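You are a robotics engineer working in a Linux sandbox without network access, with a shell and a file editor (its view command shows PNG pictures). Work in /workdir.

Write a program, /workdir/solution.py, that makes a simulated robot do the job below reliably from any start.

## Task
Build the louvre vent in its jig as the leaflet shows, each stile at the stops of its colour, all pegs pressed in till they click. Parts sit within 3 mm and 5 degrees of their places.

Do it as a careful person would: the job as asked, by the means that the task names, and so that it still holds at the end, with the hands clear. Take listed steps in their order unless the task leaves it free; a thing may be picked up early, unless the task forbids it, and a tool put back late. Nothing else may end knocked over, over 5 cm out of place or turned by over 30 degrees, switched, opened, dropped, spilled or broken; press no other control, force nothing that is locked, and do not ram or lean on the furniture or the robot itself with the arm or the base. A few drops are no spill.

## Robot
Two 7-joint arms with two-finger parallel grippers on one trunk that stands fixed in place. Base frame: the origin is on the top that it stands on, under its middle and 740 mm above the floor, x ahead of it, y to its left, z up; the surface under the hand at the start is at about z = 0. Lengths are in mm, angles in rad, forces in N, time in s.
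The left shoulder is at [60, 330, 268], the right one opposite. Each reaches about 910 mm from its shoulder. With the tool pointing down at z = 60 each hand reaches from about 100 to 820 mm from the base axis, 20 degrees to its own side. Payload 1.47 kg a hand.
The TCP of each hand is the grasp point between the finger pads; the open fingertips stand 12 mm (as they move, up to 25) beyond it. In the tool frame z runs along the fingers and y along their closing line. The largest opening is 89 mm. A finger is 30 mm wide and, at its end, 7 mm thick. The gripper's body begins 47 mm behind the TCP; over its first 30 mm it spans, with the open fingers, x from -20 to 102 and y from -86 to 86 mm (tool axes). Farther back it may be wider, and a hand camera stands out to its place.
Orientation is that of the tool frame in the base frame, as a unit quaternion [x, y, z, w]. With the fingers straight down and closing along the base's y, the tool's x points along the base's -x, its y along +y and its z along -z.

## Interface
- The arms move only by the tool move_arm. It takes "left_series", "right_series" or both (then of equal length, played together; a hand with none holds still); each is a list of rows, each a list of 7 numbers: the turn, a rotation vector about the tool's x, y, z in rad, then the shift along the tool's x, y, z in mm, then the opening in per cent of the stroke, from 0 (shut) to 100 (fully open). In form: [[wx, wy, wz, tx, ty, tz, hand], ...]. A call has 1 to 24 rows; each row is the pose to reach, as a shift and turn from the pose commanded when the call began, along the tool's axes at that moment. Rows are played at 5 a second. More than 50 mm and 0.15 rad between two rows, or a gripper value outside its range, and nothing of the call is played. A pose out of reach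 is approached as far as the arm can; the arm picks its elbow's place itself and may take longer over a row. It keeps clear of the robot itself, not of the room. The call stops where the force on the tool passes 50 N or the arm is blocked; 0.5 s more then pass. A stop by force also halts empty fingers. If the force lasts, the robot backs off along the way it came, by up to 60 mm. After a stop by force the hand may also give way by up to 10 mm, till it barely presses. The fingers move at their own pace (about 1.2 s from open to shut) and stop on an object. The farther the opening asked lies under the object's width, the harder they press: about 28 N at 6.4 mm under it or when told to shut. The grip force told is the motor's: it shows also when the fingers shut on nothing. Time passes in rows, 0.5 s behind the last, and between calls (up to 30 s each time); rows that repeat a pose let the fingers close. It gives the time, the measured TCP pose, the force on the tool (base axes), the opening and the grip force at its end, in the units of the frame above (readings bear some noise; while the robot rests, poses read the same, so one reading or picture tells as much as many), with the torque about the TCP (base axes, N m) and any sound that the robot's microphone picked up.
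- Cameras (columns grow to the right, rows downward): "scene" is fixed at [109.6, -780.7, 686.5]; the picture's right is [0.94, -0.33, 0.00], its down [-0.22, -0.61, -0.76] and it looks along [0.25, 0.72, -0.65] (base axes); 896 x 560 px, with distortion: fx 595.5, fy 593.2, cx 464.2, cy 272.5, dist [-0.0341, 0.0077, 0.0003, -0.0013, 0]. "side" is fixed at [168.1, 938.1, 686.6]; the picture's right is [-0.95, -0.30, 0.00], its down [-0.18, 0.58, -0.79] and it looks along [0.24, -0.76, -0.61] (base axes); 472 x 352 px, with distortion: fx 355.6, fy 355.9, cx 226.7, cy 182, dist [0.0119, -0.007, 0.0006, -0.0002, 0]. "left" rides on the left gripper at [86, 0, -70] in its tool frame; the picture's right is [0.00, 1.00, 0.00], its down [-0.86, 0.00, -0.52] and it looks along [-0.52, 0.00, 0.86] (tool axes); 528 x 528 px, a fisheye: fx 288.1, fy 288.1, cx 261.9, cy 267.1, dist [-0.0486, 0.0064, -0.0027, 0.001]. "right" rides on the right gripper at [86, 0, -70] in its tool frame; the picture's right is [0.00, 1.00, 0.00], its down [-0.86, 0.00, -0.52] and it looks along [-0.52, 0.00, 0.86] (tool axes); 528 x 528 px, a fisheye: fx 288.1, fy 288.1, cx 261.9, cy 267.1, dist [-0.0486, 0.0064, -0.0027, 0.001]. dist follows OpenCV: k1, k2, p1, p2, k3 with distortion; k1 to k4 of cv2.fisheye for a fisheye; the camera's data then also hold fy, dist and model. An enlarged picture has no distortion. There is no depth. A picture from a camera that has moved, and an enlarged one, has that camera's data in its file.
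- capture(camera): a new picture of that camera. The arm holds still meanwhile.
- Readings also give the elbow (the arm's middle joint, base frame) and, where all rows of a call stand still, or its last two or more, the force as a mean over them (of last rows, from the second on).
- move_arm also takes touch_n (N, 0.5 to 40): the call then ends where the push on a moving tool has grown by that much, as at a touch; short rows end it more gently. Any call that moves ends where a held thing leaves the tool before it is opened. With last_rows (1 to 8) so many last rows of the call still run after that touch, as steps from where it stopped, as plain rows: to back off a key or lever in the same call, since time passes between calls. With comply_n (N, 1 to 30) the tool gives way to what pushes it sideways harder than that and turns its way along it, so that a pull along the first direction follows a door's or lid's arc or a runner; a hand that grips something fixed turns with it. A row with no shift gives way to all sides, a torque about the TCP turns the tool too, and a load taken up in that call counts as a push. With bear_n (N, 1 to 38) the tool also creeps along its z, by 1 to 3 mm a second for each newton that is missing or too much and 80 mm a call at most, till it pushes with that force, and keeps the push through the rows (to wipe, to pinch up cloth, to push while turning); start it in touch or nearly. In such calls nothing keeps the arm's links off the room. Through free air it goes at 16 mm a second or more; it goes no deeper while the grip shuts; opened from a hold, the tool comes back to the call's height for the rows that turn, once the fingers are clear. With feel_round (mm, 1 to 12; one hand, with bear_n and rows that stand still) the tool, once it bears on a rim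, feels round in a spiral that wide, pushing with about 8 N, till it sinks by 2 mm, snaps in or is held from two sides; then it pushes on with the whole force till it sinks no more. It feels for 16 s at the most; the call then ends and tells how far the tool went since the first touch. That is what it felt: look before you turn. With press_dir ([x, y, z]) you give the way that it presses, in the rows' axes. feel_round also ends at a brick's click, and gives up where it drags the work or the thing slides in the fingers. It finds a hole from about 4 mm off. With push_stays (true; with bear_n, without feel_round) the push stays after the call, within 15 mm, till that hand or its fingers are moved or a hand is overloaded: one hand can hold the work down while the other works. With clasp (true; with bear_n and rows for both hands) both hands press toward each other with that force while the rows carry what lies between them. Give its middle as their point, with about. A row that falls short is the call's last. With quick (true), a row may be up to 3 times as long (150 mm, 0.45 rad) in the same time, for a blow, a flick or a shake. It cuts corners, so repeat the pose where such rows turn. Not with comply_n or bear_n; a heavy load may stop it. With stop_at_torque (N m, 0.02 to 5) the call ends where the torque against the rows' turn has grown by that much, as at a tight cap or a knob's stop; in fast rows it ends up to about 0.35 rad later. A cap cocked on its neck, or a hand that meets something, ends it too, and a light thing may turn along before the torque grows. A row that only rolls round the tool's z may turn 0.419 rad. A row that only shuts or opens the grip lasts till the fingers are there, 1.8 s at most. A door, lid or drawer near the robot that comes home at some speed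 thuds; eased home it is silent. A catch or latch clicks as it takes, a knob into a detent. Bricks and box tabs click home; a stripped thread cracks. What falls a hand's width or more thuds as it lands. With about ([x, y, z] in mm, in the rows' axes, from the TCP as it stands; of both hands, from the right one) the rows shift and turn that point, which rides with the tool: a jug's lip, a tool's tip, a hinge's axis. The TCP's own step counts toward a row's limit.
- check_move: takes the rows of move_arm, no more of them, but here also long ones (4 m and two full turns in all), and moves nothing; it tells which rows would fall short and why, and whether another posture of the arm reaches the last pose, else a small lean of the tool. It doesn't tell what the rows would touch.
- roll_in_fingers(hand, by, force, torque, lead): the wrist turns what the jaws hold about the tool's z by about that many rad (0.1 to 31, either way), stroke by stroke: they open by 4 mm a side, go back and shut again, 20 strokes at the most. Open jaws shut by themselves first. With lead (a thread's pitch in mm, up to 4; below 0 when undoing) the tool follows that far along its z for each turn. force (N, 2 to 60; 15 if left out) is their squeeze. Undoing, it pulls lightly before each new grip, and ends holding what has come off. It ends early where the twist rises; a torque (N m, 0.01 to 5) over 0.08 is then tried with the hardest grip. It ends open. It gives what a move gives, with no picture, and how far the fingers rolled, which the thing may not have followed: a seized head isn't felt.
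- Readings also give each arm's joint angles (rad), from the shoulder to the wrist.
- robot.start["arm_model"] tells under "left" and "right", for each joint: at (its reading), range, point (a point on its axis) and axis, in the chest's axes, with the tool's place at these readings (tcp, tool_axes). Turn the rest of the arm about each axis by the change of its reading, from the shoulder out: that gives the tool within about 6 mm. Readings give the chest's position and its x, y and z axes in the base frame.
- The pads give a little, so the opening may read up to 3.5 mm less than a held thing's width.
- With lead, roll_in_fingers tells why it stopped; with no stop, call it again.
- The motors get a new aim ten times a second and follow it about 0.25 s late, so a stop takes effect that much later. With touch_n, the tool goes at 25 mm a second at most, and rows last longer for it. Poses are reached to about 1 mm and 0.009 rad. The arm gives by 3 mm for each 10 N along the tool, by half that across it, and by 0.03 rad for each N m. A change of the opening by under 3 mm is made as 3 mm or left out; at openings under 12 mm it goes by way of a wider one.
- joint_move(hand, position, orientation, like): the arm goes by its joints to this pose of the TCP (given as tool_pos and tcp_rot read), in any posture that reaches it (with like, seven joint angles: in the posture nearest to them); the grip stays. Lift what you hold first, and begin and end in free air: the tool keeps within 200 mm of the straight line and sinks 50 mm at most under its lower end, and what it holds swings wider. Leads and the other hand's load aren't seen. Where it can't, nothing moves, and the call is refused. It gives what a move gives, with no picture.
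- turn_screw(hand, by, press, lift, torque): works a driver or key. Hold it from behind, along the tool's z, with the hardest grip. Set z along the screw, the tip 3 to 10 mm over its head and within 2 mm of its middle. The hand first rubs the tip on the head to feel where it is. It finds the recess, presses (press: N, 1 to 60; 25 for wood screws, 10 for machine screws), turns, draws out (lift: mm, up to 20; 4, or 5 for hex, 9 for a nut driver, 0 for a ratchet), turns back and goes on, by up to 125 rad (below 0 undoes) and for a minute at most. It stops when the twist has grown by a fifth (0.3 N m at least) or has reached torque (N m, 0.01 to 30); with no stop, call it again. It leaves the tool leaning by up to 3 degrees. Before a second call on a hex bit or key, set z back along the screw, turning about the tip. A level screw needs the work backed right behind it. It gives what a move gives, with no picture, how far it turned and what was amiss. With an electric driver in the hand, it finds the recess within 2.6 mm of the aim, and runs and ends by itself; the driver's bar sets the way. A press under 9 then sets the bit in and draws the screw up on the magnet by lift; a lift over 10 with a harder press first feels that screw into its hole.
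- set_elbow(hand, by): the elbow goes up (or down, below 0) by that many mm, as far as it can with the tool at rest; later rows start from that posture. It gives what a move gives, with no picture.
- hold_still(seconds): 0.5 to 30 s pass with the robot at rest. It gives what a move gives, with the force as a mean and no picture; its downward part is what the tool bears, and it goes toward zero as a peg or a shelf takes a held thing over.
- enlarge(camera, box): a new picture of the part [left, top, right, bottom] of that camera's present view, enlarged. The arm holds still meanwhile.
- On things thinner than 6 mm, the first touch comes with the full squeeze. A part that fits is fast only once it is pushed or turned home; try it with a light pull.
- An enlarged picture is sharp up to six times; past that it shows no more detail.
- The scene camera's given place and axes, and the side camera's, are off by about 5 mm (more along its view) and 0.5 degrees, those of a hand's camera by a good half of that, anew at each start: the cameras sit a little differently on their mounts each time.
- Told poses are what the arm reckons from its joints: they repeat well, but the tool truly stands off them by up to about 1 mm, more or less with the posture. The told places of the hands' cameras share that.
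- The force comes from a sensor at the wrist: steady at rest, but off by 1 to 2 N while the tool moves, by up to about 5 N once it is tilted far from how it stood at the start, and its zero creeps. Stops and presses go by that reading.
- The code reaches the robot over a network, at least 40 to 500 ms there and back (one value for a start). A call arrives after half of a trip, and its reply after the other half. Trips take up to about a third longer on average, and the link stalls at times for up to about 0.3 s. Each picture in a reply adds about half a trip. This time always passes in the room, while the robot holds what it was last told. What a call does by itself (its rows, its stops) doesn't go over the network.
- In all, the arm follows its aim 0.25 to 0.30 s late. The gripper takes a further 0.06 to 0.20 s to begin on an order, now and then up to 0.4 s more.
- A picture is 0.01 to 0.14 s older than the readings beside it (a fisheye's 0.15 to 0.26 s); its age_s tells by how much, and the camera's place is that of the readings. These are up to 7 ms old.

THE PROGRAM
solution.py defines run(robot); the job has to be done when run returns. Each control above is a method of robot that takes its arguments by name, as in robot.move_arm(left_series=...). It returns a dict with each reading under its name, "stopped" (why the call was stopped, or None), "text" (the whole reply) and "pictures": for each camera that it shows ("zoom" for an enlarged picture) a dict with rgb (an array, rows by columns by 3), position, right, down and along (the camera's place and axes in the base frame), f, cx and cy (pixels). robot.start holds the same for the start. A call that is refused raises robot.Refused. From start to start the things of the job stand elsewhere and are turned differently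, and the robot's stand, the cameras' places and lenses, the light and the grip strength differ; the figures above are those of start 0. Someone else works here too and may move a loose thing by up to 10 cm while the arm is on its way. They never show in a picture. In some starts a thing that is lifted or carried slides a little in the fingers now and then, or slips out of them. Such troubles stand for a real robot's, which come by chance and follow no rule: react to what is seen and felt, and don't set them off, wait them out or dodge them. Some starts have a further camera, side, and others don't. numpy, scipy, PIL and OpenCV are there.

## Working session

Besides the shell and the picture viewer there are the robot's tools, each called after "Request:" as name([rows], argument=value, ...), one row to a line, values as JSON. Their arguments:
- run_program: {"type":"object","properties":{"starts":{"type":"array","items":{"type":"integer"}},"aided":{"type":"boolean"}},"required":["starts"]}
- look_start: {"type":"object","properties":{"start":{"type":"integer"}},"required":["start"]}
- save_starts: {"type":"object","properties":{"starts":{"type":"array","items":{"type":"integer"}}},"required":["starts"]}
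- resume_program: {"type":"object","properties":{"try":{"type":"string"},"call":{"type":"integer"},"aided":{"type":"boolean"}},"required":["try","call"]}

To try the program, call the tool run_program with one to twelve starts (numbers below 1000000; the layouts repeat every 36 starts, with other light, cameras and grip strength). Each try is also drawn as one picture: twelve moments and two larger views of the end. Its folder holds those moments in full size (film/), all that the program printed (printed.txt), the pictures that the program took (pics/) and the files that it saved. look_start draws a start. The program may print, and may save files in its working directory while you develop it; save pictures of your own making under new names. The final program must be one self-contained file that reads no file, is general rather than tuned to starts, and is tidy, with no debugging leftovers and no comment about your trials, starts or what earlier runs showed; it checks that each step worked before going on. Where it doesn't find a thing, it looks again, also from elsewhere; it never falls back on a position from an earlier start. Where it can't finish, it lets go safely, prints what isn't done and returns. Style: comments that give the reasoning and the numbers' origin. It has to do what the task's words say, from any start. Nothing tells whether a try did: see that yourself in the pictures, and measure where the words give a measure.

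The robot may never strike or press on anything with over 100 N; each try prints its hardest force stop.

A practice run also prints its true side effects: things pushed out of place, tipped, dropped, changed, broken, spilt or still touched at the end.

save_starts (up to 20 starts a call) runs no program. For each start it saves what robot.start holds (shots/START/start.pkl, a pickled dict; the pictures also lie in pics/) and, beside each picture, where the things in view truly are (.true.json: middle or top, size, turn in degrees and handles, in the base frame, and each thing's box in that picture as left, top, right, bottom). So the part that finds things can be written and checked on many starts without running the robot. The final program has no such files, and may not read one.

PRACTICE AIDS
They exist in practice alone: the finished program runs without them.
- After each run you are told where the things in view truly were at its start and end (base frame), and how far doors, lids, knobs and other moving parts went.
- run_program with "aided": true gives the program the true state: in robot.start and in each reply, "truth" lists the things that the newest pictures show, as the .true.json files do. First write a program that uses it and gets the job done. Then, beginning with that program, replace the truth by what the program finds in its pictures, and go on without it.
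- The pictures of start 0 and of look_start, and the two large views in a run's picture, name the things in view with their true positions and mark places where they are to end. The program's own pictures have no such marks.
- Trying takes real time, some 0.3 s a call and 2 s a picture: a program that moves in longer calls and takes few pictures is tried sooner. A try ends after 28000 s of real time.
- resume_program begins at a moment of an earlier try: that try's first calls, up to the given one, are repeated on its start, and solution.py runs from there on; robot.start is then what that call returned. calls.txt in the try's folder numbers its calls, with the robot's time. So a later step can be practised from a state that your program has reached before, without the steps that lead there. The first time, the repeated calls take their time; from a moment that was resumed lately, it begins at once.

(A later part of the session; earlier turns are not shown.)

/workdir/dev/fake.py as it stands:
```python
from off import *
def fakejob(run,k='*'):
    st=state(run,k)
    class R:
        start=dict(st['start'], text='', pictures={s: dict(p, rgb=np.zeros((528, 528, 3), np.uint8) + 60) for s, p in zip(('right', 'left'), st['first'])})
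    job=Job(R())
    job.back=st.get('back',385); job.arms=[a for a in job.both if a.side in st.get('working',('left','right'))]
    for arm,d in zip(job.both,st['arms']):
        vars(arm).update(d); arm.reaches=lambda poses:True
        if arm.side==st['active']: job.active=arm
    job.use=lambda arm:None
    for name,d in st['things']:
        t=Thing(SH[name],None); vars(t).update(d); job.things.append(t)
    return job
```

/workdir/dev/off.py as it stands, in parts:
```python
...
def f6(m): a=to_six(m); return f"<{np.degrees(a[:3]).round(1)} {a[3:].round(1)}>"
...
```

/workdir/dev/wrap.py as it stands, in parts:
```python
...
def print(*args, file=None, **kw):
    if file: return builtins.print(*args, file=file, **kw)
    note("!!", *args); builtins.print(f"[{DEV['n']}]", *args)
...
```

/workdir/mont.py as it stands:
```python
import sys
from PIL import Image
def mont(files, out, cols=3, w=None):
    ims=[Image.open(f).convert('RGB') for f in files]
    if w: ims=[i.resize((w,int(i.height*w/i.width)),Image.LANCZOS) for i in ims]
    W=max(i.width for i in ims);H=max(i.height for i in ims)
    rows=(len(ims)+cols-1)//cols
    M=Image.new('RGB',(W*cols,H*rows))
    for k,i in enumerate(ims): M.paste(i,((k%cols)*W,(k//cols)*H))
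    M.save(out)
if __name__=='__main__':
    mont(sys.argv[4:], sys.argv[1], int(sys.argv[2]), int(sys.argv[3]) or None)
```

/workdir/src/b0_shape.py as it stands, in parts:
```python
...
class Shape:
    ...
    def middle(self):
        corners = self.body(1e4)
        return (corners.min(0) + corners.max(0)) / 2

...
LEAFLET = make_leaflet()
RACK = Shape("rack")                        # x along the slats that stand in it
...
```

```bash
cd /workdir; for s in 3 4 5; do echo "--- $s"; grep -E 'DROPPED|!!|fallen .*True' runs/027_start$s/notes.txt | sed 's/  */ /g' | cut -c1-150 | awk '{k=$0; sub(/^\[[0-9]+\]/,"",k); if(k==p){c++}else{print}; p=k}' | head -48; done
```

```text
--- 3
[121] DROPPED red stile <[ -0.3 -0.1 -90.1] [-91.1 -0.4 67.8]>
[122] !! red stile: the red stile slipped out of the fingers
[131] fallen red stile <[61.4 74.8 81.8] [-58.8 -26.7 28.5]> 0.48 1.00 True
[131] fallen red stile <[61.4 74.8 81.9] [-58.8 -26.8 28.6]> 0.49 1.00 True
[131] fallen red stile <[61.4 74.8 81.8] [-58.8 -26.7 28.6]> 0.48 1.00 True
[131] fallen red stile <[ 35.9 -109.4 -107.1] [-21.6 190.2 66.2]> 0.40 0.72 True
[131] fallen red stile <[ -7.1 -2.7 102.6] [-41. -25.3 16.3]> 0.39 0.60 True
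[131] fallen red stile <[-64.9 -84. 74.3] [-60.3 -20.2 31.8]> 0.39 0.13 True
[131] fallen red stile <[ 21.4 -135.2 -91.8] [-54.2 189.9 77.2]> 0.39 0.55 True
[135] fallen red stile <[60.8 74.4 82.1] [-58.7 -27. 29.4]> 0.52 1.00 True
[135] fallen red stile <[-72. 53.5 -57.4] [-68.5 -29.7 30.7]> 0.36 0.98 True
[135] fallen red stile <[-68.9 53.9 -47.8] [-79.6 -35.2 47.4]> 0.33 0.91 True
[135] fallen red stile <[-66.1 -83. 74.9] [-78.1 59.3 32.8]> 0.32 0.64 True
[135] fallen red stile <[-65.2 -83.9 74.4] [-59.4 -24.5 32. ]> 0.39 0.48 True
[143] !! red stile: the red stile did not come between the fingers
[151] fallen red stile <[62.1 76.6 80.7] [-59.5 -27. 31. ]> 0.50 1.00 True
[151] fallen red stile <[62. 76.5 80.8] [-61.6 -18.1 31.4]> 0.44 1.00 True
[151] fallen red stile <[-57.7 57.1 -54.5] [-61.3 -26.2 47.5]> 0.37 0.34 True
[151] fallen red stile <[-60.6 -84.2 79.1] [-47.2 75.2 60.3]> 0.27 0.41 True
[155] fallen red stile <[63. 77.7 80.1] [-60. -26.9 30.9]> 0.52 1.00 True
[155] fallen red stile <[ 86.4 -68. -54.3] [-10.4 -52.6 40.2]> 0.39 0.62 True
[155] fallen red stile <[ 76.2 -58.9 -60.5] [-19.3 -25.8 31.2]> 0.38 0.75 True
[155] fallen red stile <[-84.3 57.1 -50.4] [-74.1 -37.2 30.1]> 0.36 0.74 True
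[155] fallen red stile <[ 76.3 -59.1 -60.5] [ -8.7 -71.7 30.2]> 0.33 0.56 True
[155] fallen red stile <[-57.3 -65.3 67.4] [ -80.7 -104.6 37.3]> 0.39 0.03 True
[174] !! red stile: the red stile did not come between the fingers
[196] fallen red stile <[64. 78.5 79.7] [-60.1 -27.3 31. ]> 0.55 0.99 True
[196] fallen red stile <[ -0.1 -0.6 -179.8] [ -25.5 -271.7 1.8]> 0.76 0.67 True
[196] fallen red stile <[64. 78.5 79.7] [-60.1 -27.3 31. ]> 0.55 0.99 True
[196] fallen red stile <[-87.3 61. -49.7] [-68.8 -34.1 35.7]> 0.32 0.40 True
[196] fallen red stile <[-25.8 9.4 -20. ] [ 3.9 184.6 37.3]> 0.38 0.36 True
[214] !! red stile: the right hand fell short of its aim
[277] !! red stile: the red stile is not fully in its seat
[285] fallen red stile <[ -0.8 -0.6 -90.1] [-91.5 -0. 11.7]> 0.66 0.80 True
[285] fallen red stile <[-60.2 -60.1 74.4] [-79.2 -80.5 37.9]> 0.50 0.77 True
[285] fallen red stile <[67.7 74.8 75. ] [-55.9 -20.4 31.1]> 0.50 1.00 True
[285] fallen red stile <[ 64.1 -70.8 -66.5] [-74.9 -12.5 47.2]> 0.36 1.00 True
[285] fallen red stile <[-64. -57.8 79.1] [-79.7 70.6 34.9]> 0.41 0.71 True
[285] fallen red stile <[-70.7 70.2 -69.4] [-75.2 -18.2 34.3]> 0.43 0.50 True
[285] fallen red stile <[ 36.5 -105.6 -106.5] [-24.9 196.3 62.2]> 0.40 0.73 True
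[292] !! red stile: the red stile did not come between the fingers
[300] fallen red stile <[ -1. -0.6 -90.1] [-91.5 0.3 12.2]> 0.67 0.80 True
[300] fallen red stile <[67.7 74.7 75.2] [-55.6 -20.4 31.3]> 0.49 1.00 True
[300] fallen red stile <[ 36.2 -105.3 -105.4] [-26.7 190.9 66.4]> 0.40 0.76 True
[300] fallen red stile <[-76.3 -76.4 64.6] [-72. 73.6 57.1]> 0.38 0.76 True
[300] fallen red stile <[ 20.1 -117.2 -111.5] [-26.3 214.1 59.4]> 0.35 0.61 True
[333] !! blue stile: the blue stile is not where it was seen
[344] fallen blue stile <[ 1.8 1.2 90. ] [-91.3 -0.3 11.6]> 0.81 0.84 True
--- 4
[245] DROPPED slat <[ 4.2 0.3 -0.9] [-19.6 192. 112.7]>
[246] !! slat 3: the slat slipped out of the fingers
[256] fallen slat <[ -1. -7.4 178.8] [-36.1 308. 29.1]> 0.93 0.97 True
[256] fallen slat <[89.2 -0.3 -0.1] [-35.4 226.6 25.1]> 0.85 0.70 True
[256] fallen slat <[ 0.5 -0.7 -1. ] [-36.5 276.6 28.9]> 0.91 0.80 True
[256] fallen slat <[ -1. -7.4 178.8] [-36.1 308. 29.1]> 0.93 0.97 True
[256] fallen slat <[-3.4 0.6 -0.8] [-42.2 285.5 72.4]> 0.55 0.75 True
[256] fallen slat <[-6.3 0.4 -0.8] [-40.2 286.4 68.6]> 0.55 0.81 True
[256] fallen slat <[ 0.5 -0.7 -1. ] [-36.5 276.6 28.9]> 0.91 0.80 True
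[256] fallen slat <[ -10. -5.9 -177.9] [-41.7 283.9 77. ]> 0.56 0.72 True
[256] fallen slat <[ 6. -1. -0.7] [-11.3 265.7 69.6]> 0.52 0.73 True
[347] !! slat 5: the slat is not where it was seen
[357] fallen slat <[86.3 -0.3 -0.3] [-34.7 230.9 24.7]> 0.83 0.76 True
[357] fallen slat <[-31.7 6.3 173.7] [-20.1 240.5 67.8]> 0.40 0.79 True
[357] fallen slat <[-31.5 6.3 173.7] [-20.1 240.6 67.6]> 0.40 0.79 True
[357] fallen slat <[ -17.9 -5.4 -177.9] [-20.7 243.9 39.2]> 0.40 0.79 True
[357] fallen slat <[ 3.9 3.1 -1. ] [-40.4 216. 28.3]> 0.43 0.90 True
[357] fallen slat <[ -15. -142.7 -102.7] [ 57.5 181.1 22.9]> 0.39 0.13 True
[368] DROPPED slat <[73.8 0. -0.6] [ -7.2 110.6 116.9]>
[369] !! slat 5: the slat slipped out of the fingers
[379] fallen slat <[91.7 -2.3 -2.4] [-26. 223.9 24.6]> 0.81 0.40 True
[379] fallen slat <[ -1.8 21.4 174.8] [ 1.5 209.2 48.7]> 0.47 0.68 True
[379] fallen slat <[ 1.7 -21.1 176.8] [ 1.6 190.5 47.5]> 0.52 0.75 True
[379] fallen slat <[ -7.1 -8.5 174.4] [ 2.8 213.3 52.2]> 0.46 0.78 True
[379] fallen slat <[ -2.1 -7. 176.1] [-11.2 228.8 28.6]> 0.41 0.84 True
[379] fallen slat <[ -0.6 -10.3 176.8] [-10.6 196. 30.7]> 0.45 0.84 True
[379] fallen slat <[ -13. -100. -135.8] [ -0.2 163.9 53.1]> 0.46 0.00 True
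[379] fallen slat <[23.9 -9.8 9.2] [ 3.5 -80.7 44.1]> 0.30 0.38 True
[606] DROPPED cover bead <[ -0. -1.3 148.5] [-40.6 257.7 112.3]>
[607] !! cover bead: the cover bead slipped out of the fingers
[618] fallen cover bead <[ -0.3 -3.7 166.5] [-27.2 321.7 21.2]> 0.77 1.00 True
[618] fallen cover bead <[ 3.2 0.5 17.7] [ 3.4 464.1 -0.8]> 0.83 1.00 True
[618] fallen cover bead <[ -0.3 -3.7 166.5] [-27.2 321.7 21.2]> 0.77 1.00 True
[649] !! cover bead: the cover bead is not where it was seen
[657] fallen cover bead <[ 0.3 2.7 166.2] [-27.3 321.4 21. ]> 0.81 1.00 True
[657] fallen cover bead <[ -6.4 -6.7 -90.4] [85.3 16.6 86.2]> 0.50 0.00 True
[710] DROPPED button peg <[ 60.9 49.5 -105.5] [ 64.8 195.1 55.4]>
[711] !! button peg: the button peg slipped out of the fingers
[802] !! button peg: the left hand fell short of its aim
[962] !! button peg: no hand can bring the button peg to its place
[1332] !! Traceback (most recent call last): / File "solution.py", line 2151, in run / (job.attempt(name, step) if hasattr(job, 'attempt') else step()
[1332] !! end 25 button peg 2178s cpu 294s
--- 5
[173] DROPPED slat <[23.8 0. -0.4] [-23.4 101.9 116. ]>
[174] !! slat 1: the slat slipped out of the fingers
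[183] fallen slat <[-0.4 0.2 0.7] [-57.2 142.7 42.9]> 0.80 0.92 True
[183] fallen slat <[ -0.5 0.2 179.5] [-113.4 224.2 28.8]> 0.83 0.92 True
[183] fallen slat <[-0.4 0.2 0.7] [-57.2 142.7 42.9]> 0.80 0.92 True
[183] fallen slat <[22.4 -3.4 -1.5] [-99.1 251.7 46.6]> 0.59 0.95 True
[183] fallen slat <[ -0.4 -12.3 179.2] [-106.4 217.6 47.6]> 0.55 0.85 True
[183] fallen slat <[ -4.5 16.9 -178.4] [-71.1 208.4 68.4]> 0.47 0.78 True
[183] fallen slat <[96.5 -4.2 4.9] [-80.7 165.6 14.2]> 0.45 0.17 True
[214] !! slat 2: the slat is not where it was seen
[233] !! slat 2: the right hand was stopped on its way: stopped in row 7 (left hand): the arm was blocked (arm near the other arm); the commanded pose
[364] !! slat 5: the slat did not come between the fingers
[372] fallen slat <[ 87. 5.8 -13.6] [-56.9 128.6 31.3]> 0.76 0.47 True
[372] fallen slat <[-12.4 4.9 174.7] [-51.3 146.6 38.7]> 0.60 0.81 True
[372] fallen slat <[ 76.8 -11. 10.2] [-68.1 130.5 37.2]> 0.52 0.40 True
[372] fallen slat <[-12.4 4.9 174.7] [-51.3 146.6 38.7]> 0.60 0.81 True
[372] fallen slat <[ 7.5 47.2 171.9] [-46.5 108.3 56.8]> 0.52 0.71 True
[372] fallen slat <[61.2 1.9 -5.5] [-15.5 87.5 58.3]> 0.48 0.19 True
[446] DROPPED rail <[ 3.1 0.6 172.2] [ -46.5 -156.8 87. ]>
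[447] !! rail: the rail slipped out of the fingers
[457] fallen rail <[ -0.1 1.5 167. ] [ -59.3 -250.5 0.8]> 0.75 1.00 True
[457] fallen rail <[ 0.9 -0.3 0.1] [ 1. -116.9 12.2]> 0.74 1.00 True
[457] fallen rail <[ 93.9 -23.6 10.9] [ 18.2 -113.8 88.6]> 0.40 1.00 True
[501] DROPPED corner peg <[ 0.3 -0.4 43. ] [140.3 -76.6 38.9]>
[502] !! corner peg: the corner peg slipped out of the fingers
[508] fallen corner peg <[-0. 88.2 -0.5] [-12.9 -3.1 42.8]> 0.24 1.00 True
[515] fallen corner peg <[ -6. -4.9 179.7] [ 93.2 -116.1 20.8]> 0.19 0.50 True
[516] fallen corner peg <[ -2.9 0.8 -180. ] [ 90.9 -114.3 34.9]> 0.29 0.50 True
[524] fallen corner peg <[ 120.8 4.4 -131.1] [35.6 -2.8 42.6]> 0.54 1.00 True
[525] fallen corner peg <[-127.8 0. 126.4] [ 44.7 -70.5 48.9]> 0.30 0.94 True
[527] fallen corner peg <[-3. 1.4 92.3] [ 56.5 185.3 5.5]> 0.23 0.50 True
[533] !! corner peg: the corner peg is not where it was seen
[539] fallen corner peg <[-5.7 94.9 -5.5] [-72.3 -11.8 61.9]> 0.40 1.00 True
[540] fallen corner peg <[-6.9 97.6 -6.7] [-73.5 -12. 58. ]> 0.40 1.00 True
[543] fallen corner peg <[-0. 90.8 -0.3] [ 5.5 0.5 40.6]> 0.34 1.00 True
[550] fallen corner peg <[-129.2 1.1 124.2] [67.3 34.7 45.4]> 0.49 1.00 True
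[552] fallen corner peg <[ 127.3 -0. -127.2] [24.8 -3.3 43.8]> 0.26 1.00 True
[553] fallen corner peg <[ 3.5 -3.7 -179.9] [ 90.2 -116.1 37.1]> 0.36 0.50 True
[554] fallen corner peg <[ 0.8 -0.4 -180. ] [ 89.5 -115.2 30.8]> 0.32 0.50 True
[559] fallen corner peg <[-29.5 87.3 -27.5] [11.1 52.6 54.5]> 0.47 1.00 True
[563] fallen corner peg <[ -1.5 0.1 -180. ] [ 91.8 -113. 34.1]> 0.17 0.50 True
[569] fallen corner peg <[ 121.8 -9.3 -123.9] [-12.9 -9.5 55.9]> 0.39 0.94 True
[570] fallen corner peg <[ 1.3 88.2 -1.6] [-111.8 182.3 27.3]> 0.34 0.52 True
[571] fallen corner peg <[ 2. 94.4 -1.8] [ 4.2 72.5 51.9]> 0.08 0.69 True
[579] fallen corner peg <[-123.3 -11.2 120.9] [-22.1 -11. 57.8]> 0.38 1.00 True
[580] fallen corner peg <[-126.8 -12.8 116.9] [-21.8 -7.5 57.3]> 0.43 0.99 True
[581] fallen corner peg <[ 1.3 90.6 -0.4] [ 5.3 72.6 43.3]> 0.40 1.00 True
[591] fallen corner peg <[-7.9 91.4 -5. ] [-9.9 50.4 55.4]> 0.55 1.00 True
```

```bash
cd /workdir; for s in 6 7 8 9 10 11; do echo "--- $s"; grep -E 'DROPPED|!!' runs/027_start$s/notes.txt | sed 's/  */ /g' | cut -c1-130 | awk '{k=$0; sub(/^\[[0-9]+\]/,"",k); if(k==p){c++}else{print}; p=k}' | grep -v 'slipped out' | head -22; done; ls runs/027_start3/o01[2-7]*
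```

```text
--- 6
[144] DROPPED blue stile <[ 0.1 0.1 -23.6] [ -24.2 -193. 96.6]>
[188] DROPPED slat <[ 8.6 -3.3 17.7] [-44.6 158.9 115.5]>
[259] !! slat 3: the slat is not where it was seen
[268] !! slat 3: the right hand was stopped on its way: stopped in row 9 (left hand): the arm was blocked (arm near the other arm)
[340] !! slat 5: the slat is not where it was seen
[352] !! slat 5: no hand can bring the slat to its place
[364] !! Traceback (most recent call last): / File "solution.py", line 2151, in run / (job.attempt(name, step) if hasattr(job, 'at
[364] !! end 10 slat 5 756s cpu 147s
--- 7
[119] DROPPED red stile <[ 0. -0.5 -89.9] [-88.3 -0.7 37.6]>
[240] DROPPED slat <[30.2 -0.3 0.7] [ 0.3 46.1 117.6]>
[268] !! slat 3: the slat did not come between the fingers
[351] DROPPED slat <[22.3 -0.7 0.9] [-25.7 84.8 114.8]>
[370] !! slat 5: the slat is not where it was seen
[386] !! slat 5: the slat did not come between the fingers
[399] !! slat 5: the slat is not where it was seen
[415] !! slat 5: the slat did not come between the fingers
[445] !! slat 5: the slat is not where it was seen
[461] !! slat 5: the slat did not come between the fingers
[488] !! slat 5: the slat is not where it was seen
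[488] !! Traceback (most recent call last): / File "solution.py", line 2151, in run / (job.attempt(name, step) if hasattr(job, 'at
[495] !! end 10 slat 5 1224s cpu 270s
--- 8
[115] DROPPED red stile <[ 0.5 -0.3 -49.2] [-23.9 -88.2 67.4]>
[140] !! red stile: the red stile had to be turned upright
[346] DROPPED rail <[ 4.6 0.1 178.8] [ -14.1 -192.5 87.2]>
[592] !! button peg: the button peg was not gripped
[738] !! button peg: the button peg is not where it was seen
[763] !! button peg: the button peg was not gripped
[878] !! button peg: the button peg did not come between the fingers
[902] !! button peg: the button peg was not gripped
[938] !! Traceback (most recent call last): / File "solution.py", line 2151, in run / (job.attempt(name, step) if hasattr(job, 'at
[946] !! end 24 button peg 1794s cpu 264s
--- 9
[118] DROPPED red stile <[ 0.1 -0.1 -13.1] [ -15.8 -166.6 67.1]>
[402] DROPPED rail <[ 1.4 0.8 150.7] [ 50.2 -327.6 88.1]>
[427] !! rail: the rail had to be turned upright
[729] !! button peg: the button peg was not gripped
[823] !! button peg: no hand can bring the button peg to its place
[1193] !! Traceback (most recent call last): / File "solution.py", line 2151, in run / (job.attempt(name, step) if hasattr(job, 'a
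[1193] !! end 25 button peg 1921s cpu 240s
--- 10
[115] !! red stile: the red stile did not come between the fingers
[168] DROPPED blue stile <[ -0. -0. -50.5] [ 59.4 -113.9 96.8]>
[194] !! blue stile: the blue stile had to be turned upright
[311] DROPPED slat <[14.9 -0.1 1.1] [-20.7 135.9 114. ]>
[366] !! slat 4: the slat is not where it was seen
[406] !! slat 5: the slat is not where it was seen
[436] DROPPED slat <[ -0.5 -146.7 -103.7] [ -5.9 48.2 120. ]>
[463] !! slat 5: the slat is not where it was seen
[612] DROPPED corner peg <[ 0.3 -0.3 34.9] [ 140.9 -117.4 85.3]>
[750] !! corner peg: no hand can bring the corner peg to its place
[1120] !! Traceback (most recent call last): / File "solution.py", line 2151, in run / (job.attempt(name, step) if hasattr(job, 'a
[1120] !! end 16 corner peg 1867s cpu 312s
--- 11
[138] DROPPED blue stile <[ 0.2 -0.2 -57.9] [ 57.5 -95.1 96.7]>
[192] DROPPED slat <[19.7 -1.5 8.7] [-41. 129.6 115.9]>
[233] !! slat 1: the slat is not fully in its grooves
[282] !! slat 2: the slat is not where it was seen
[318] !! slat 2: the slat is not fully in its grooves
[336] !! slat 2: the slat is not where it was seen
[425] !! slat 2: the slat is not fully in its grooves
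[480] !! slat 2: the slat is not where it was seen
[480] !! Traceback (most recent call last): / File "solution.py", line 2151, in run / (job.attempt(name, step) if hasattr(job, 'at
[487] !! end 7 slat 2 1439s cpu 415s
runs/027_start3/o0135_fallen.jpg
runs/027_start3/o0140_take.jpg
runs/027_start3/o0142_take.jpg
runs/027_start3/o0155_fallen.jpg
runs/027_start3/o0171_take.jpg
runs/027_start3/o0173_take.jpg
```

```bash
cd /workdir; awk -F'[][]' '$2>=575 && $2<=640' runs/027_start8/notes.txt | sed 's/  */ /g' | cut -c1-150 | head -30; awk '$1>=584 && $1<=593' runs/027_start8/log.txt | cut -c1-200 | sed 's/  */ /g'; echo;  awk -F'[][]' '$2>=715 && $2<=800' runs/027_start9/notes.txt | sed 's/  */ /g' | cut -c1-150 | head -30; ls runs/027_start8/o05[89]* runs/027_start9/o07[23]*
```

```text
[576] in <[ 0. 0. -0.1] [ 0.1 0.7 -0.4]> [0.2 0.3 2.1]
[581] sight 0.74 <[-0.2 -0.3 -0. ] [-0.3 -0.4 0.3]>
[581] true-est inspect [-0.3 -0.1 -0.7]
[581] inspect cover bead 0.89 <[ 0.2 0.2 -0.2] [-0.4 -0.4 -1.1]> 1.68
[581] ===== 23 button peg 1185s
[583] take <[100.8 -1. 148. ] [-28.6 0.6 -8.1]> (np.float64(6.6), np.float64(11.6), 5.2)
[587] confirm button peg left 0.63 <[-0.8 -0.9 -0.8] [ 0.5 -0.1 -0.3]>
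[589] confirm button peg left 0.69 <[0. 1.3 0. ] [-0.7 -0.1 -0.3]>
[592] !! button peg: the button peg was not gripped
[597] confirm button peg left 0.76 <[-0.8 -1. 0. ] [-2. 0.6 -0.8]>
[598] confirm button peg left 0.77 <[-1. -0.6 0. ] [-1.6 0.2 -0.9]>
[598] cand button peg [103.18 168.14 6.19] 0.85 1.00 1.00
[598] cand button peg [107.23 152.6 6.71] 0.40 1.00 1.00
[598] cand button peg [ 89.98 153.6 6.68] 0.43 0.98 1.00
[598] cand button peg [163.74 146.72 6.24] 0.42 1.00 1.00
[598] cand button peg [146.01 234.42 6.44] 0.43 0.39 1.00
[598] cand button peg [105.27 174.26 6.04] 0.49 1.00 1.00
[598] cand button peg [ 71.59 234.62 6.64] 0.48 1.00 1.00
[599] close [102.59 167.87 5.86] 0.76
[599] cand button peg [100.34 162.14 8.08] 0.52 1.00 1.00
[599] cand button peg [163.63 145.33 7.87] 0.48 1.00 1.00
[599] cand button peg [ 88.49 154.87 8.09] 0.41 1.00 1.00
[599] cand button peg [104.33 175.04 8.13] 0.43 1.00 1.00
[599] cand button peg [129.93 209.71 7.89] 0.40 0.92 1.00
[599] cand button peg [146.68 232.15 7.83] 0.46 0.58 1.00
[601] take <[100.7 -0.2 148.9] [-28.3 0.1 -8.3]> (np.float64(6.6), np.float64(11.6), 5.2)
[604] confirm button peg left 0.62 <[-0.2 -1.4 -0. ] [ 0. -0.1 0.5]>
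[606] confirm button peg left 0.69 <[0.1 1.4 0. ] [-0.7 -0.1 -0.5]>
[609] !! button peg: the button peg was not gripped
[625] confirm button peg left 0.79 <[0.8 0.2 0. ] [0.9 0.3 1. ]>
584 check_move left {'left_series': 3} 0.2s every row is in reach
585 move_arm left {'left_series': 11} 2.2s 822.6 [411.4 173.7 115.1] [-0.4 1. 0. ] 11.2 [ 0.26 -0.27 0.15 2.9 -0.21 0.04 0.12] None
586 move_arm left {'left_series': 4} 1.1s 824.2 [403.3 202.8 90.6] [0. 0.5 0. ] 11.2 [ 0.05 -0.2 0.28 3.02 -0.15 -0.24 0.19] None
587 enlarge None {'camera': 'left', 'box': [209, 156, 316, 263]} 0.6s
588 move_arm left {'left_series': 4, 'touch_n': 6} 3.8s 829.7 [438.2 191.8 30. ] [-0.1 0.4 -0.1] 11.2 [-0.09 0.29 0.56 2.86 0.38 -0.58 -0.27] None
589 enlarge None {'camera': 'left', 'box': [191, 194, 335, 338]} 0.7s
590 move_arm left {'left_series': 1} 1.0s 831.3 [438.1 191.8 30.1] [-0.2 0.4 0. ] 0.0 [-0.09 0.29 0.56 2.86 0.38 -0.58 -0.27] None {'left_mean force': [-0.08, 0.45, -0.07], 'right_mean force': 
591 move_arm left {'left_series': 1} 1.1s 832.6 [438.1 191.8 30. ] [-0.1 0.4 0. ] 12.0 [-0.09 0.29 0.56 2.86 0.38 -0.58 -0.27] None {'left_mean force': [-0.08, 0.42, -0.04], 'right_mean force':
592 move_arm left {'left_series': 2} 1.3s 834.5 [403.1 202.9 89. ] [-0.1 0.5 -0.1] 12.0 [-0.18 -0.19 0.45 3.03 -0.33 -0.3 0.35] None
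593 check_move left {'left_series': 1} 0.2s every row is in reach

[715] ===== 24 button peg 1368s
[717] take <[-86.4 53.4 -38.4] [-22.4 -21.6 23.3]> (np.float64(38.4), np.float64(43.4), 6.825)
[724] confirm button peg left 0.68 <[-0.1 -0.2 -0.8] [-3.2 -2.8 1.3]>
[724] true-est take [-0. -2.3 -1.7]
[726] confirm button peg left 0.72 <[-0.8 0.1 -0. ] [ 0.3 0.4 -0.2]>
[726] true-est take [-0.3 -1.7 -1.4]
[729] !! button peg: the button peg was not gripped
[733] cand button peg [341.73 214.41 5.87] 0.69 1.00 1.00
[733] cand button peg [427.06 313.05 5.74] 0.51 1.00 1.00
[733] cand button peg [426.33 177.32 5.88] 0.46 1.00 1.00
[733] cand button peg [425.14 251.21 6.57] 0.47 1.00 1.00
[733] cand button peg [413.35 322.16 6.18] 0.48 1.00 1.00
[733] cand button peg [426.41 221.17 5.98] 0.42 1.00 1.00
[734] close [340.94 213.33 5.5 ] 0.71
[734] true-est close [ 0.6 -0.3 1.1]
[734] cand button peg [342.49 214.93 8.01] 0.70 1.00 1.00
[734] cand button peg [427.48 312.38 7.92] 0.45 1.00 1.00
[734] cand button peg [427.01 175.07 7.55] 0.42 1.00 1.00
[734] cand button peg [427.57 252.05 8.06] 0.41 1.00 1.00
[734] cand button peg [412.26 321.68 7.62] 0.51 1.00 1.00
[734] cand button peg [425.99 106.42 7.55] 0.40 1.00 1.00
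[736] take <[ -0.1 148.7 0. ] [-18.1 -0. 46.7]> (np.float64(16.0), np.float64(26.0), 0.0)
[742] confirm button peg left 0.71 <[-0.1 -0.2 -0. ] [1. 0.2 0. ]>
[742] true-est take [ 1. -0.3 0.5]
[744] confirm button peg left 0.69 <[-0. 0.5 -0. ] [-0.8 -0.3 0.6]>
[744] true-est take [ 1.4 -0.7 -0.3]
[756] held 0.79 <[-0. -0.2 -0. ] [ 1.5 1. -2.8]>
[756] sight 0.59 <[ 0.1 0.1 -0. ] [-0. 0.6 -0.2]>
[756] holder 0.81 <[ 0. -0. -0.] [-0.1 0. 0. ]>
[756] true-est held [ 0.1 -2. -0.7]
runs/027_start8/o0581_inspect.jpg
runs/027_start8/o0587_take.jpg
runs/027_start8/o0589_take.jpg
runs/027_start8/o0597_take.jpg
runs/027_start8/o0598_take.jpg
runs/027_start8/o0599_close.jpg
runs/027_start9/o0724_take.jpg
runs/027_start9/o0726_take.jpg
runs/027_start9/o0734_close.jpg
```

```bash
cd /workdir; python3 mont.py /tmp/m.png 3 500 runs/027_start8/o0587_take.jpg runs/027_start8/o0589_take.jpg runs/027_start8/o0599_close.jpg runs/027_start9/o0724_take.jpg runs/027_start9/o0726_take.jpg runs/027_start9/o0734_close.jpg; awk -F'[][]' '$2>=757 && $2<=825' runs/027_start9/notes.txt | grep -v cand | sed 's/  */ /g' | cut -c1-150 | head -30; cat > /tmp/q.py <<'EOF'
import sys; sys.path.insert(0,'/workdir/dev')
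from fake import *
for run,k in (('027_start8','23'),('027_start9','25')):
    job=fakejob(run,k)
    print(run, f6(job.both[0].origin), job.back)
    for t in job.things:
        if not t.fixed or t.shape in (LEAFLET,RACK): print('  ',t.shape.name,f6(t.place),t.middle.round())
EOF
python3 /tmp/q.py
```

```text
[758] in 19.45 <[ 0.1 -0.1 -0.1] [ 0.7 -0.2 -17.4]> [-0.2 0.9 1. ]
[762] true-est freed [ 1.2 -0.6 -0.6]
[762] ===== 25 button peg 1476s
[789] take <[ 0.1 101.1 -0.1] [-17. 0. 34.7]> (np.float64(16.0), np.float64(26.0), 0.0)
[794] confirm button peg right 0.60 <[-0.3 -0.2 -0.4] [-0.9 1.2 0.2]>
[796] confirm button peg right 0.64 <[-0. -0.2 0. ] [ 0.8 -0.1 0.1]>
[823] !! button peg: no hand can bring the button peg to its place
027_start8 <[ 0.   0.  -0.2] [365.9  15.7   0.1]> 398.369245157686
   leaflet <[ 0.  -0.6 -1.7] [208.4 -10.5   3.5]> [302. -13. 131.]
   peg block <[ 0.1  0.2 88.9] [108.9 282.2  -0.3]> [109. 282.  10.]
   rack <[0.  0.  8.2] [-103.9  265.4    0. ]> [-104.  265.   11.]
   button peg <[  90.8   37.7 -108. ] [202.5 331.3   2.5]> [189. 318.   6.]
   button peg <[ 4.3 80.  -3.4] [144.7 140.2   2.7]> [164. 138.   6.]
   button peg <[ 4.4 79.5 -3.6] [144.7 140.7   3.2]> [164. 139.   7.]
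   button peg <[ 12.8  79.2 -13.3] [ 85.1 173.1   3.2]> [103. 167.   6.]
027_start9 <[ 0.   0.  -0.1] [362.9  14.7  -0.4]> 390.9204111686264
   leaflet <[ 0.  -0.6 -0.6] [200.9 -31.2   3.7]> [295. -32. 131.]
   peg block <[-0.   0.1 91.7] [126.2 270.3   0. ]> [126. 270.  10.]
   rack <[  0.    0.  177.1] [-14.7 251.7   0. ]> [-15. 252.  11.]
   button peg <[  95.9   29.4 -116.5] [ -24.4 -269.4    2.8]> [ -40. -280.    7.]
   button peg <[ 109.2   12.4 -129.9] [359.4 217.6   2.2]> [341. 213.   6.]
```

View /tmp/m.png

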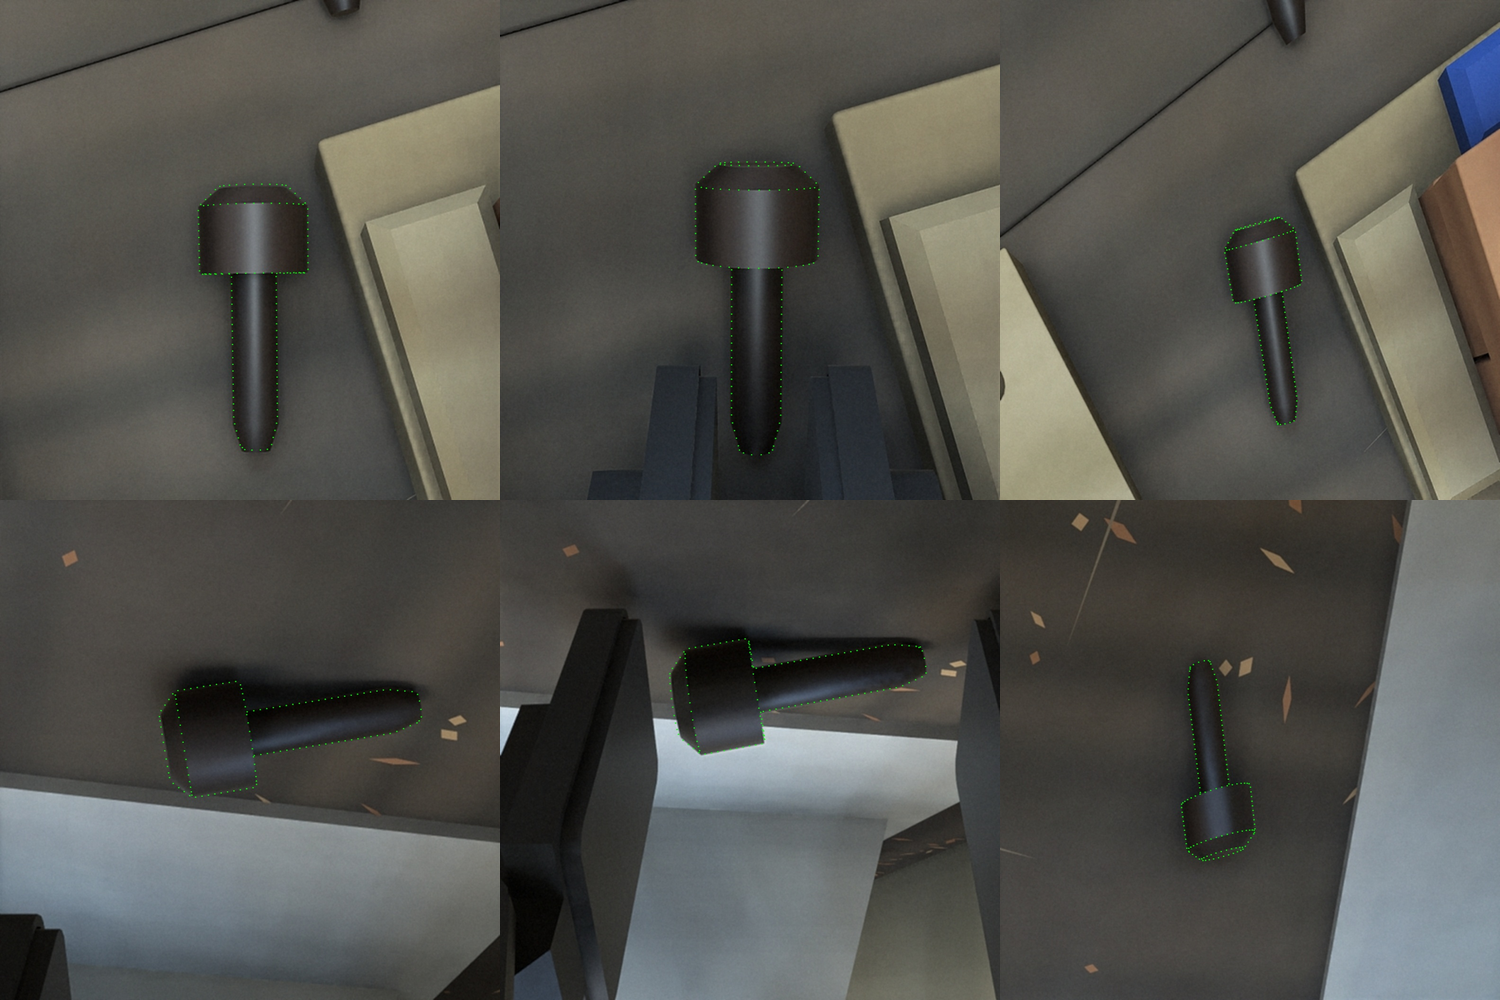

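```bash
cd /workdir; ls runs/027_start7/o0[234]* runs/027_start6/o03* runs/027_start11/o0[12]* | xargs -n1 basename | tr '\n' ' '; for x in "3 136 143" "7 262 268" "7 379 386" "10 108 115"; do set -- $x; echo; awk -v a=$2 -v b=$3 -F'[][]' '$2>=a && $2<=b' runs/027_start$1/notes.txt | grep -v cand | sed 's/  */ /g' | cut -c1-150; awk -v a=$2 -v b=$3 '$1>=a && $1<=b && /touch_n/' runs/027_start$1/log.txt | cut -c1-200 | sed 's/  */ /g'; done
```

```text
o0100_close.jpg o0101_close.jpg o0102_close.jpg o0103_close.jpg o0110_take.jpg o0112_take.jpg o0118_held.jpg o0125_inspect.jpg o0131_take.jpg o0133_take.jpg o0157_fallen.jpg o0164_take.jpg o0166_take.jpg o0173_held.jpg o0180_inspect.jpg o0186_take.jpg o0188_take.jpg o0200_take.jpg o0205_fallen.jpg o0211_take.jpg o0213_take.jpg o0222_held.jpg o0245_fallen.jpg o0251_take.jpg o0253_take.jpg o0262_held.jpg o0282_take.jpg o0286_take.jpg o0290_fallen.jpg o0290_take.jpg o0295_take.jpg o0297_take.jpg o0300_take.jpg o0302_take.jpg o0309_held.jpg o0340_take.jpg o0345_take.jpg o0346_take.jpg o0351_take.jpg o0352_fallen.jpg o0352_take.jpg o0208_take.jpg o0210_take.jpg o0216_held.jpg o0234_take.jpg o0236_take.jpg o0251_fallen.jpg o0265_take.jpg o0267_take.jpg o0274_take.jpg o0275_close.jpg o0281_fallen.jpg o0281_take.jpg o0286_take.jpg o0288_take.jpg o0293_held.jpg o0318_take.jpg o0320_take.jpg o0327_held.jpg o0345_take.jpg o0347_take.jpg o0365_fallen.jpg o0370_take.jpg o0378_fallen.jpg o0383_take.jpg o0385_take.jpg o0394_fallen.jpg o0399_take.jpg o0407_fallen.jpg o0412_take.jpg o0414_take.jpg o0440_fallen.jpg o0445_take.jpg o0453_fallen.jpg o0458_take.jpg o0460_take.jpg o0469_fallen.jpg o0488_take.jpg 
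[137] take <[ -0. 127.3 -127.3] [-30. 30.9 20. ]> (40, 54, np.float64(1.0))
[140] confirm red stile left 0.54 <[-0.2 -0. -0. ] [ 0.3 0.4 -0.3]>
[140] true-est take [-0.3 0. -0.5]
[142] confirm red stile left 0.47 <[-0.3 0. 0.1] [-0.2 -0.5 -0.1]>
[142] true-est take [-0.3 0.2 -0.1]
[143] !! red stile: the red stile did not come between the fingers
141 move_arm left {'left_series': 4, 'touch_n': 6} 2.8s 246.9 [279.3 -38.5 62.5] [ 0.5 -0.1 0. ] 54.4 [ 0.77 0.16 0.29 2.39 -0.23 0.61 -0.1 ] None

[265] confirm slat left 0.70 <[-0.3 0.2 -0.2] [-0.3 -0.2 0.1]>
[265] true-est take [-0.5 0.7 -0.8]
[267] confirm slat left 0.49 <[-0.1 0.2 -0.3] [ 0.3 -0. 0. ]>
[267] true-est take [-0.8 0.8 -0.7]
[268] !! slat 3: the slat did not come between the fingers
266 move_arm left {'left_series': 4, 'touch_n': 6} 2.7s 409.6 [339.7 146.3 51.5] [-0.2 0.1 0.2] 55.9 [ 0.3 -0.04 0.15 2.68 0.6 0.62 -0.3 ] None {'stops so far': '2, the hardest at 50 N'}

[380] take <[ 0. 180. 0.] [12. 0. 26.8]> (8, 16.5, np.float64(0.0))
[383] confirm slat right 0.60 <[-2. -0.1 0.8] [-1.7 0.1 4.1]>
[385] confirm slat right 0.49 <[-1.4 -1.1 0.5] [ 1.4 -0.1 -3.8]>
[386] !! slat 5: the slat did not come between the fingers
384 move_arm right {'right_series': 4, 'touch_n': 6} 2.8s 628.0 [358.6 36.8 89. ] [-0.2 0.1 1. ] 16.8 [ 0.5 0.19 0.4 2.28 -0.16 0.61 1.05] None {'stops so far': '2, the hardest at 50 N'}

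[108] take <[-180. 0. 0.] [ 0. -0. 42.5]> (32, 46, np.float64(0.0))
[113] confirm red stile left 0.89 <[-0.4 0.1 -0. ] [-0.8 0.5 -0.4]>
[113] true-est take [ 0.3 0.4 -0.6]
[115] !! red stile: the red stile did not come between the fingers
114 move_arm left {'left_series': 4, 'touch_n': 6} 2.9s 138.9 [ 388.7 -201.6 63. ] [-0.3 0.7 1.5] 45.5 [ 0.65 0.78 0.5 1.49 -0.42 0.99 1.26] stopped in row 3 (left hand): the force on the to
```

```bash
cd /workdir; awk -F'[][]' '$2>=126 && $2<=262' runs/027_start11/notes.txt | grep -v 'cand\|False' | sed 's/  */ /g' | cut -c1-120 | head -60; for n in 157 180 245; do grep "^$n " runs/027_start11/truth.txt | cut -c1-420; done; python3 mont.py /tmp/m.png 3 520 runs/027_start11/o0157_fallen.jpg runs/027_start11/o0180_inspect.jpg runs/027_start11/o0245_fallen.jpg runs/027_start7/o0365_fallen.jpg runs/027_start7/o0378_fallen.jpg runs/027_start6/o0352_fallen.jpg
```

```text
[127] take <[-180. 0. 0.] [ 0. -0. 42.5]> (32, 46, np.float64(0.0))
[131] confirm blue stile right 0.80 <[-0.2 -0.1 0. ] [ 0.1 0.6 -1.2]>
[131] true-est take [-0.8 -1.1 0.3]
[133] confirm blue stile right 0.80 <[-0. 0.1 0. ] [-0.2 0.2 0.1]>
[133] true-est take [-0.6 -1.3 0.2]
[138] DROPPED blue stile <[ 0.2 -0.2 -57.9] [ 57.5 -95.1 96.7]>
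[139] !! blue stile: the blue stile slipped out of the fingers
[148] fallen blue stile <[-75.3 82.1 -59.8] [ -22.7 -169.2 35. ]> 0.32 1.00 True
[152] fallen blue stile <[-75.6 83.1 -58.8] [ -23.3 -186.8 34.3]> 0.33 1.00 True
[152] fallen blue stile <[-76.4 78.3 -63.2] [-95.2 -62.4 74.5]> 0.29 0.68 True
[152] fallen blue stile <[87.5 73.2 65.6] [ -19.8 -215.5 58.5]> 0.36 0.25 True
[157] fallen blue stile <[ 1.4 0.5 89.4] [-92. 0.1 11.5]> 0.68 0.77 True
[157] fallen blue stile <[-4.9 -8.2 87.9] [-50.3 -13.8 16.6]> 0.28 0.60 True
[157] fallen blue stile <[-4.9 -8.3 87.9] [-50.3 -13.9 16.5]> 0.28 0.60 True
[157] true-est fallen [-0.2 0.1 0.2]
[159] take <[ 0. 165.7 0. ] [-66.1 0. 45.5]> (32, 46, np.float64(4.0))
[164] confirm blue stile right 0.57 <[-1.9 0.6 0.5] [ 0.4 -1. 0.6]>
[164] true-est take [-0.6 -0.5 -0.4]
[166] confirm blue stile right 0.55 <[ 0.7 -0.2 -0. ] [-0.2 0.2 -0. ]>
[166] true-est take [-0.6 -0.2 -0.4]
[173] held 0.71 <[ 0.5 0. -0. ] [-0.8 1.3 -0.5]>
[173] sight 0.47 <[-0. -0.1 -0.1] [-0.1 -0.3 -0.2]>
[173] true-est held [-0.4 -0.3 -0.4]
[175] in <[-0. -0.3 -0.1] [0.3 0.1 0.4]> [-1.7 -0.8 4.4]
[180] sight 0.51 <[-0.1 0. -0.1] [-0. -0.5 0.2]>
[180] true-est inspect [-0.6 0.1 0.3]
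[180] inspect blue stile 0.70 <[ 0.6 -0.2 -0.1] [ 0.5 0.1 -0.6]> 1.25
[180] ===== 6 slat 1 533s
[182] take <[-180. 0. 0.] [-12. 0. 26.8]> (8, 16.5, np.float64(0.0))
[186] confirm slat right 0.90 <[ 0.3 0. -0.1] [-0.9 -0.7 -0.8]>
[186] true-est take [-0.3 -0.3 1. ]
[188] confirm slat right 0.77 <[-1.3 0. -0.3] [0.3 0.1 0.6]>
[188] true-est take [-0.5 -0.4 0.4]
[192] DROPPED slat <[19.7 -1.5 8.7] [-41. 129.6 115.9]>
[193] !! slat 1: the slat slipped out of the fingers
[200] confirm slat right 0.82 <[2.5 0. 0.1] [-0.7 1.2 -0.8]>
[200] true-est take [ 0.1 -1.2 1. ]
[205] fallen slat <[ 2.2 0.2 16.3] [-129.8 267.3 28.4]> 0.91 0.95 True
[205] fallen slat <[106.1 17. 10.9] [-147.4 297.2 41.6]> 0.59 0.37 True
[205] fallen slat <[ 0.8 -2.6 13.9] [-120.2 235.1 59.5]> 0.47 0.70 True
[205] fallen slat <[40.8 5.5 15.8] [-124.8 252.8 32.2]> 0.81 0.51 True
[205] fallen slat <[28.7 -7.9 9.6] [-112.7 230.7 51.6]> 0.58 0.51 True
[205] fallen slat <[94.4 -1.2 14.9] [-76.6 176.9 19.4]> 0.50 0.21 True
[205] true-est fallen [-0.1 -1.3 1.3]
[207] take <[-180. 0. 0.] [-12. 0. 26.8]> (8, 16.5, np.float64(0.0))
[211] confirm slat right 0.77 <[ 0.1 -0.3 -0.2] [-0.2 0. -0.1]>
[211] true-est take [ 0.2 -1.2 1.4]
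[213] confirm slat right 0.67 <[0.1 0.7 0.4] [ 0.7 -0.4 0.6]>
[213] true-est take [-0.6 -1. 0.8]
[222] held 0.77 <[-0.1 -0. -0. ] [-0.4 0. -0.2]>
[222] sight 0.66 <[0. 0.1 0. ] [-0.9 -0. -0.1]>
[222] true-est held [-0. -1.3 1. ]
[224] in <[ 0.1 -0. -0.2] [ 0.5 2.5 46.3]> [ 0.3 -0.7 0. ]
[232] touch <[-0.2 -0.1 -0.1] [ 0. -0.4 4.9]> [ 0.2 -0.8 0.3]
[233] !! slat 1: the slat is not fully in its grooves
[245] fallen slat <[ 8. 1.2 16.5] [-85.3 243. 74.9]> 0.58 0.33 True
[245] fallen slat <[67.6 12.4 14.8] [-128.2 260.4 39.3]> 0.80 0.37 True
[245] fallen slat <[ 3.9 1.3 17.1] [-121.7 240.8 28.5]> 0.93 0.41 True
[245] fallen slat <[ 9.7 -9.9 8.7] [-24.2 130.7 56.8]> 0.39 0.36 True
[245] fallen slat <[68.5 6. 7.8] [-76.7 173.4 16.1]> 0.70 0.33 True
157 [('red-marked stile', [224.0, -334.0, 32.0]), ('lapped rail', [255.0, -678.0, 20.0]), ('cover bead', [330.0, 84.0, 6.0]), ('blue-marked stile', [312.0, -522.0, 29.0]), ('lapped rail', [396.0, -754.0, 20.0]), ('cover bead', [285.0, 210.0, 6.0]), ('louvre slat', [169.0, -11.0, 30.0]), ('louvre slat', [178.0, -39.0, 30.0]), ('louvre slat', [186.0, -68.0, 30.0]), ('louvre slat', [195.0, -97.0, 30.0]), ('louvre slat',
180 [('red-marked stile', [406.0, -335.0, 32.0]), ('lapped rail', [255.0, -678.0, 20.0]), ('cover bead', [330.0, 84.0, 6.0]), ('blue-marked stile', [312.0, -522.0, 29.0]), ('lapped rail', [396.0, -754.0, 20.0]), ('cover bead', [285.0, 210.0, 6.0]), ('louvre slat', [169.0, -11.0, 30.0]), ('louvre slat', [178.0, -39.0, 30.0]), ('louvre slat', [186.0, -68.0, 30.0]), ('louvre slat', [195.0, -97.0, 30.0]), ('louvre slat',
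245 [('red-marked stile', [406.0, -335.0, 32.0]), ('lapped rail', [255.0, -678.0, 20.0]), ('cover bead', [330.0, 84.0, 6.0]), ('blue-marked stile', [312.0, -522.0, 29.0]), ('lapped rail', [396.0, -754.0, 20.0]), ('cover bead', [285.0, 210.0, 6.0]), ('louvre slat', [169.0, -10.0, 30.0]), ('louvre slat', [178.0, -39.0, 30.0]), ('louvre slat', [303.0, -289.0, 20.0]), ('louvre slat', [194.0, -96.0, 30.0]), ('louvre slat'
```

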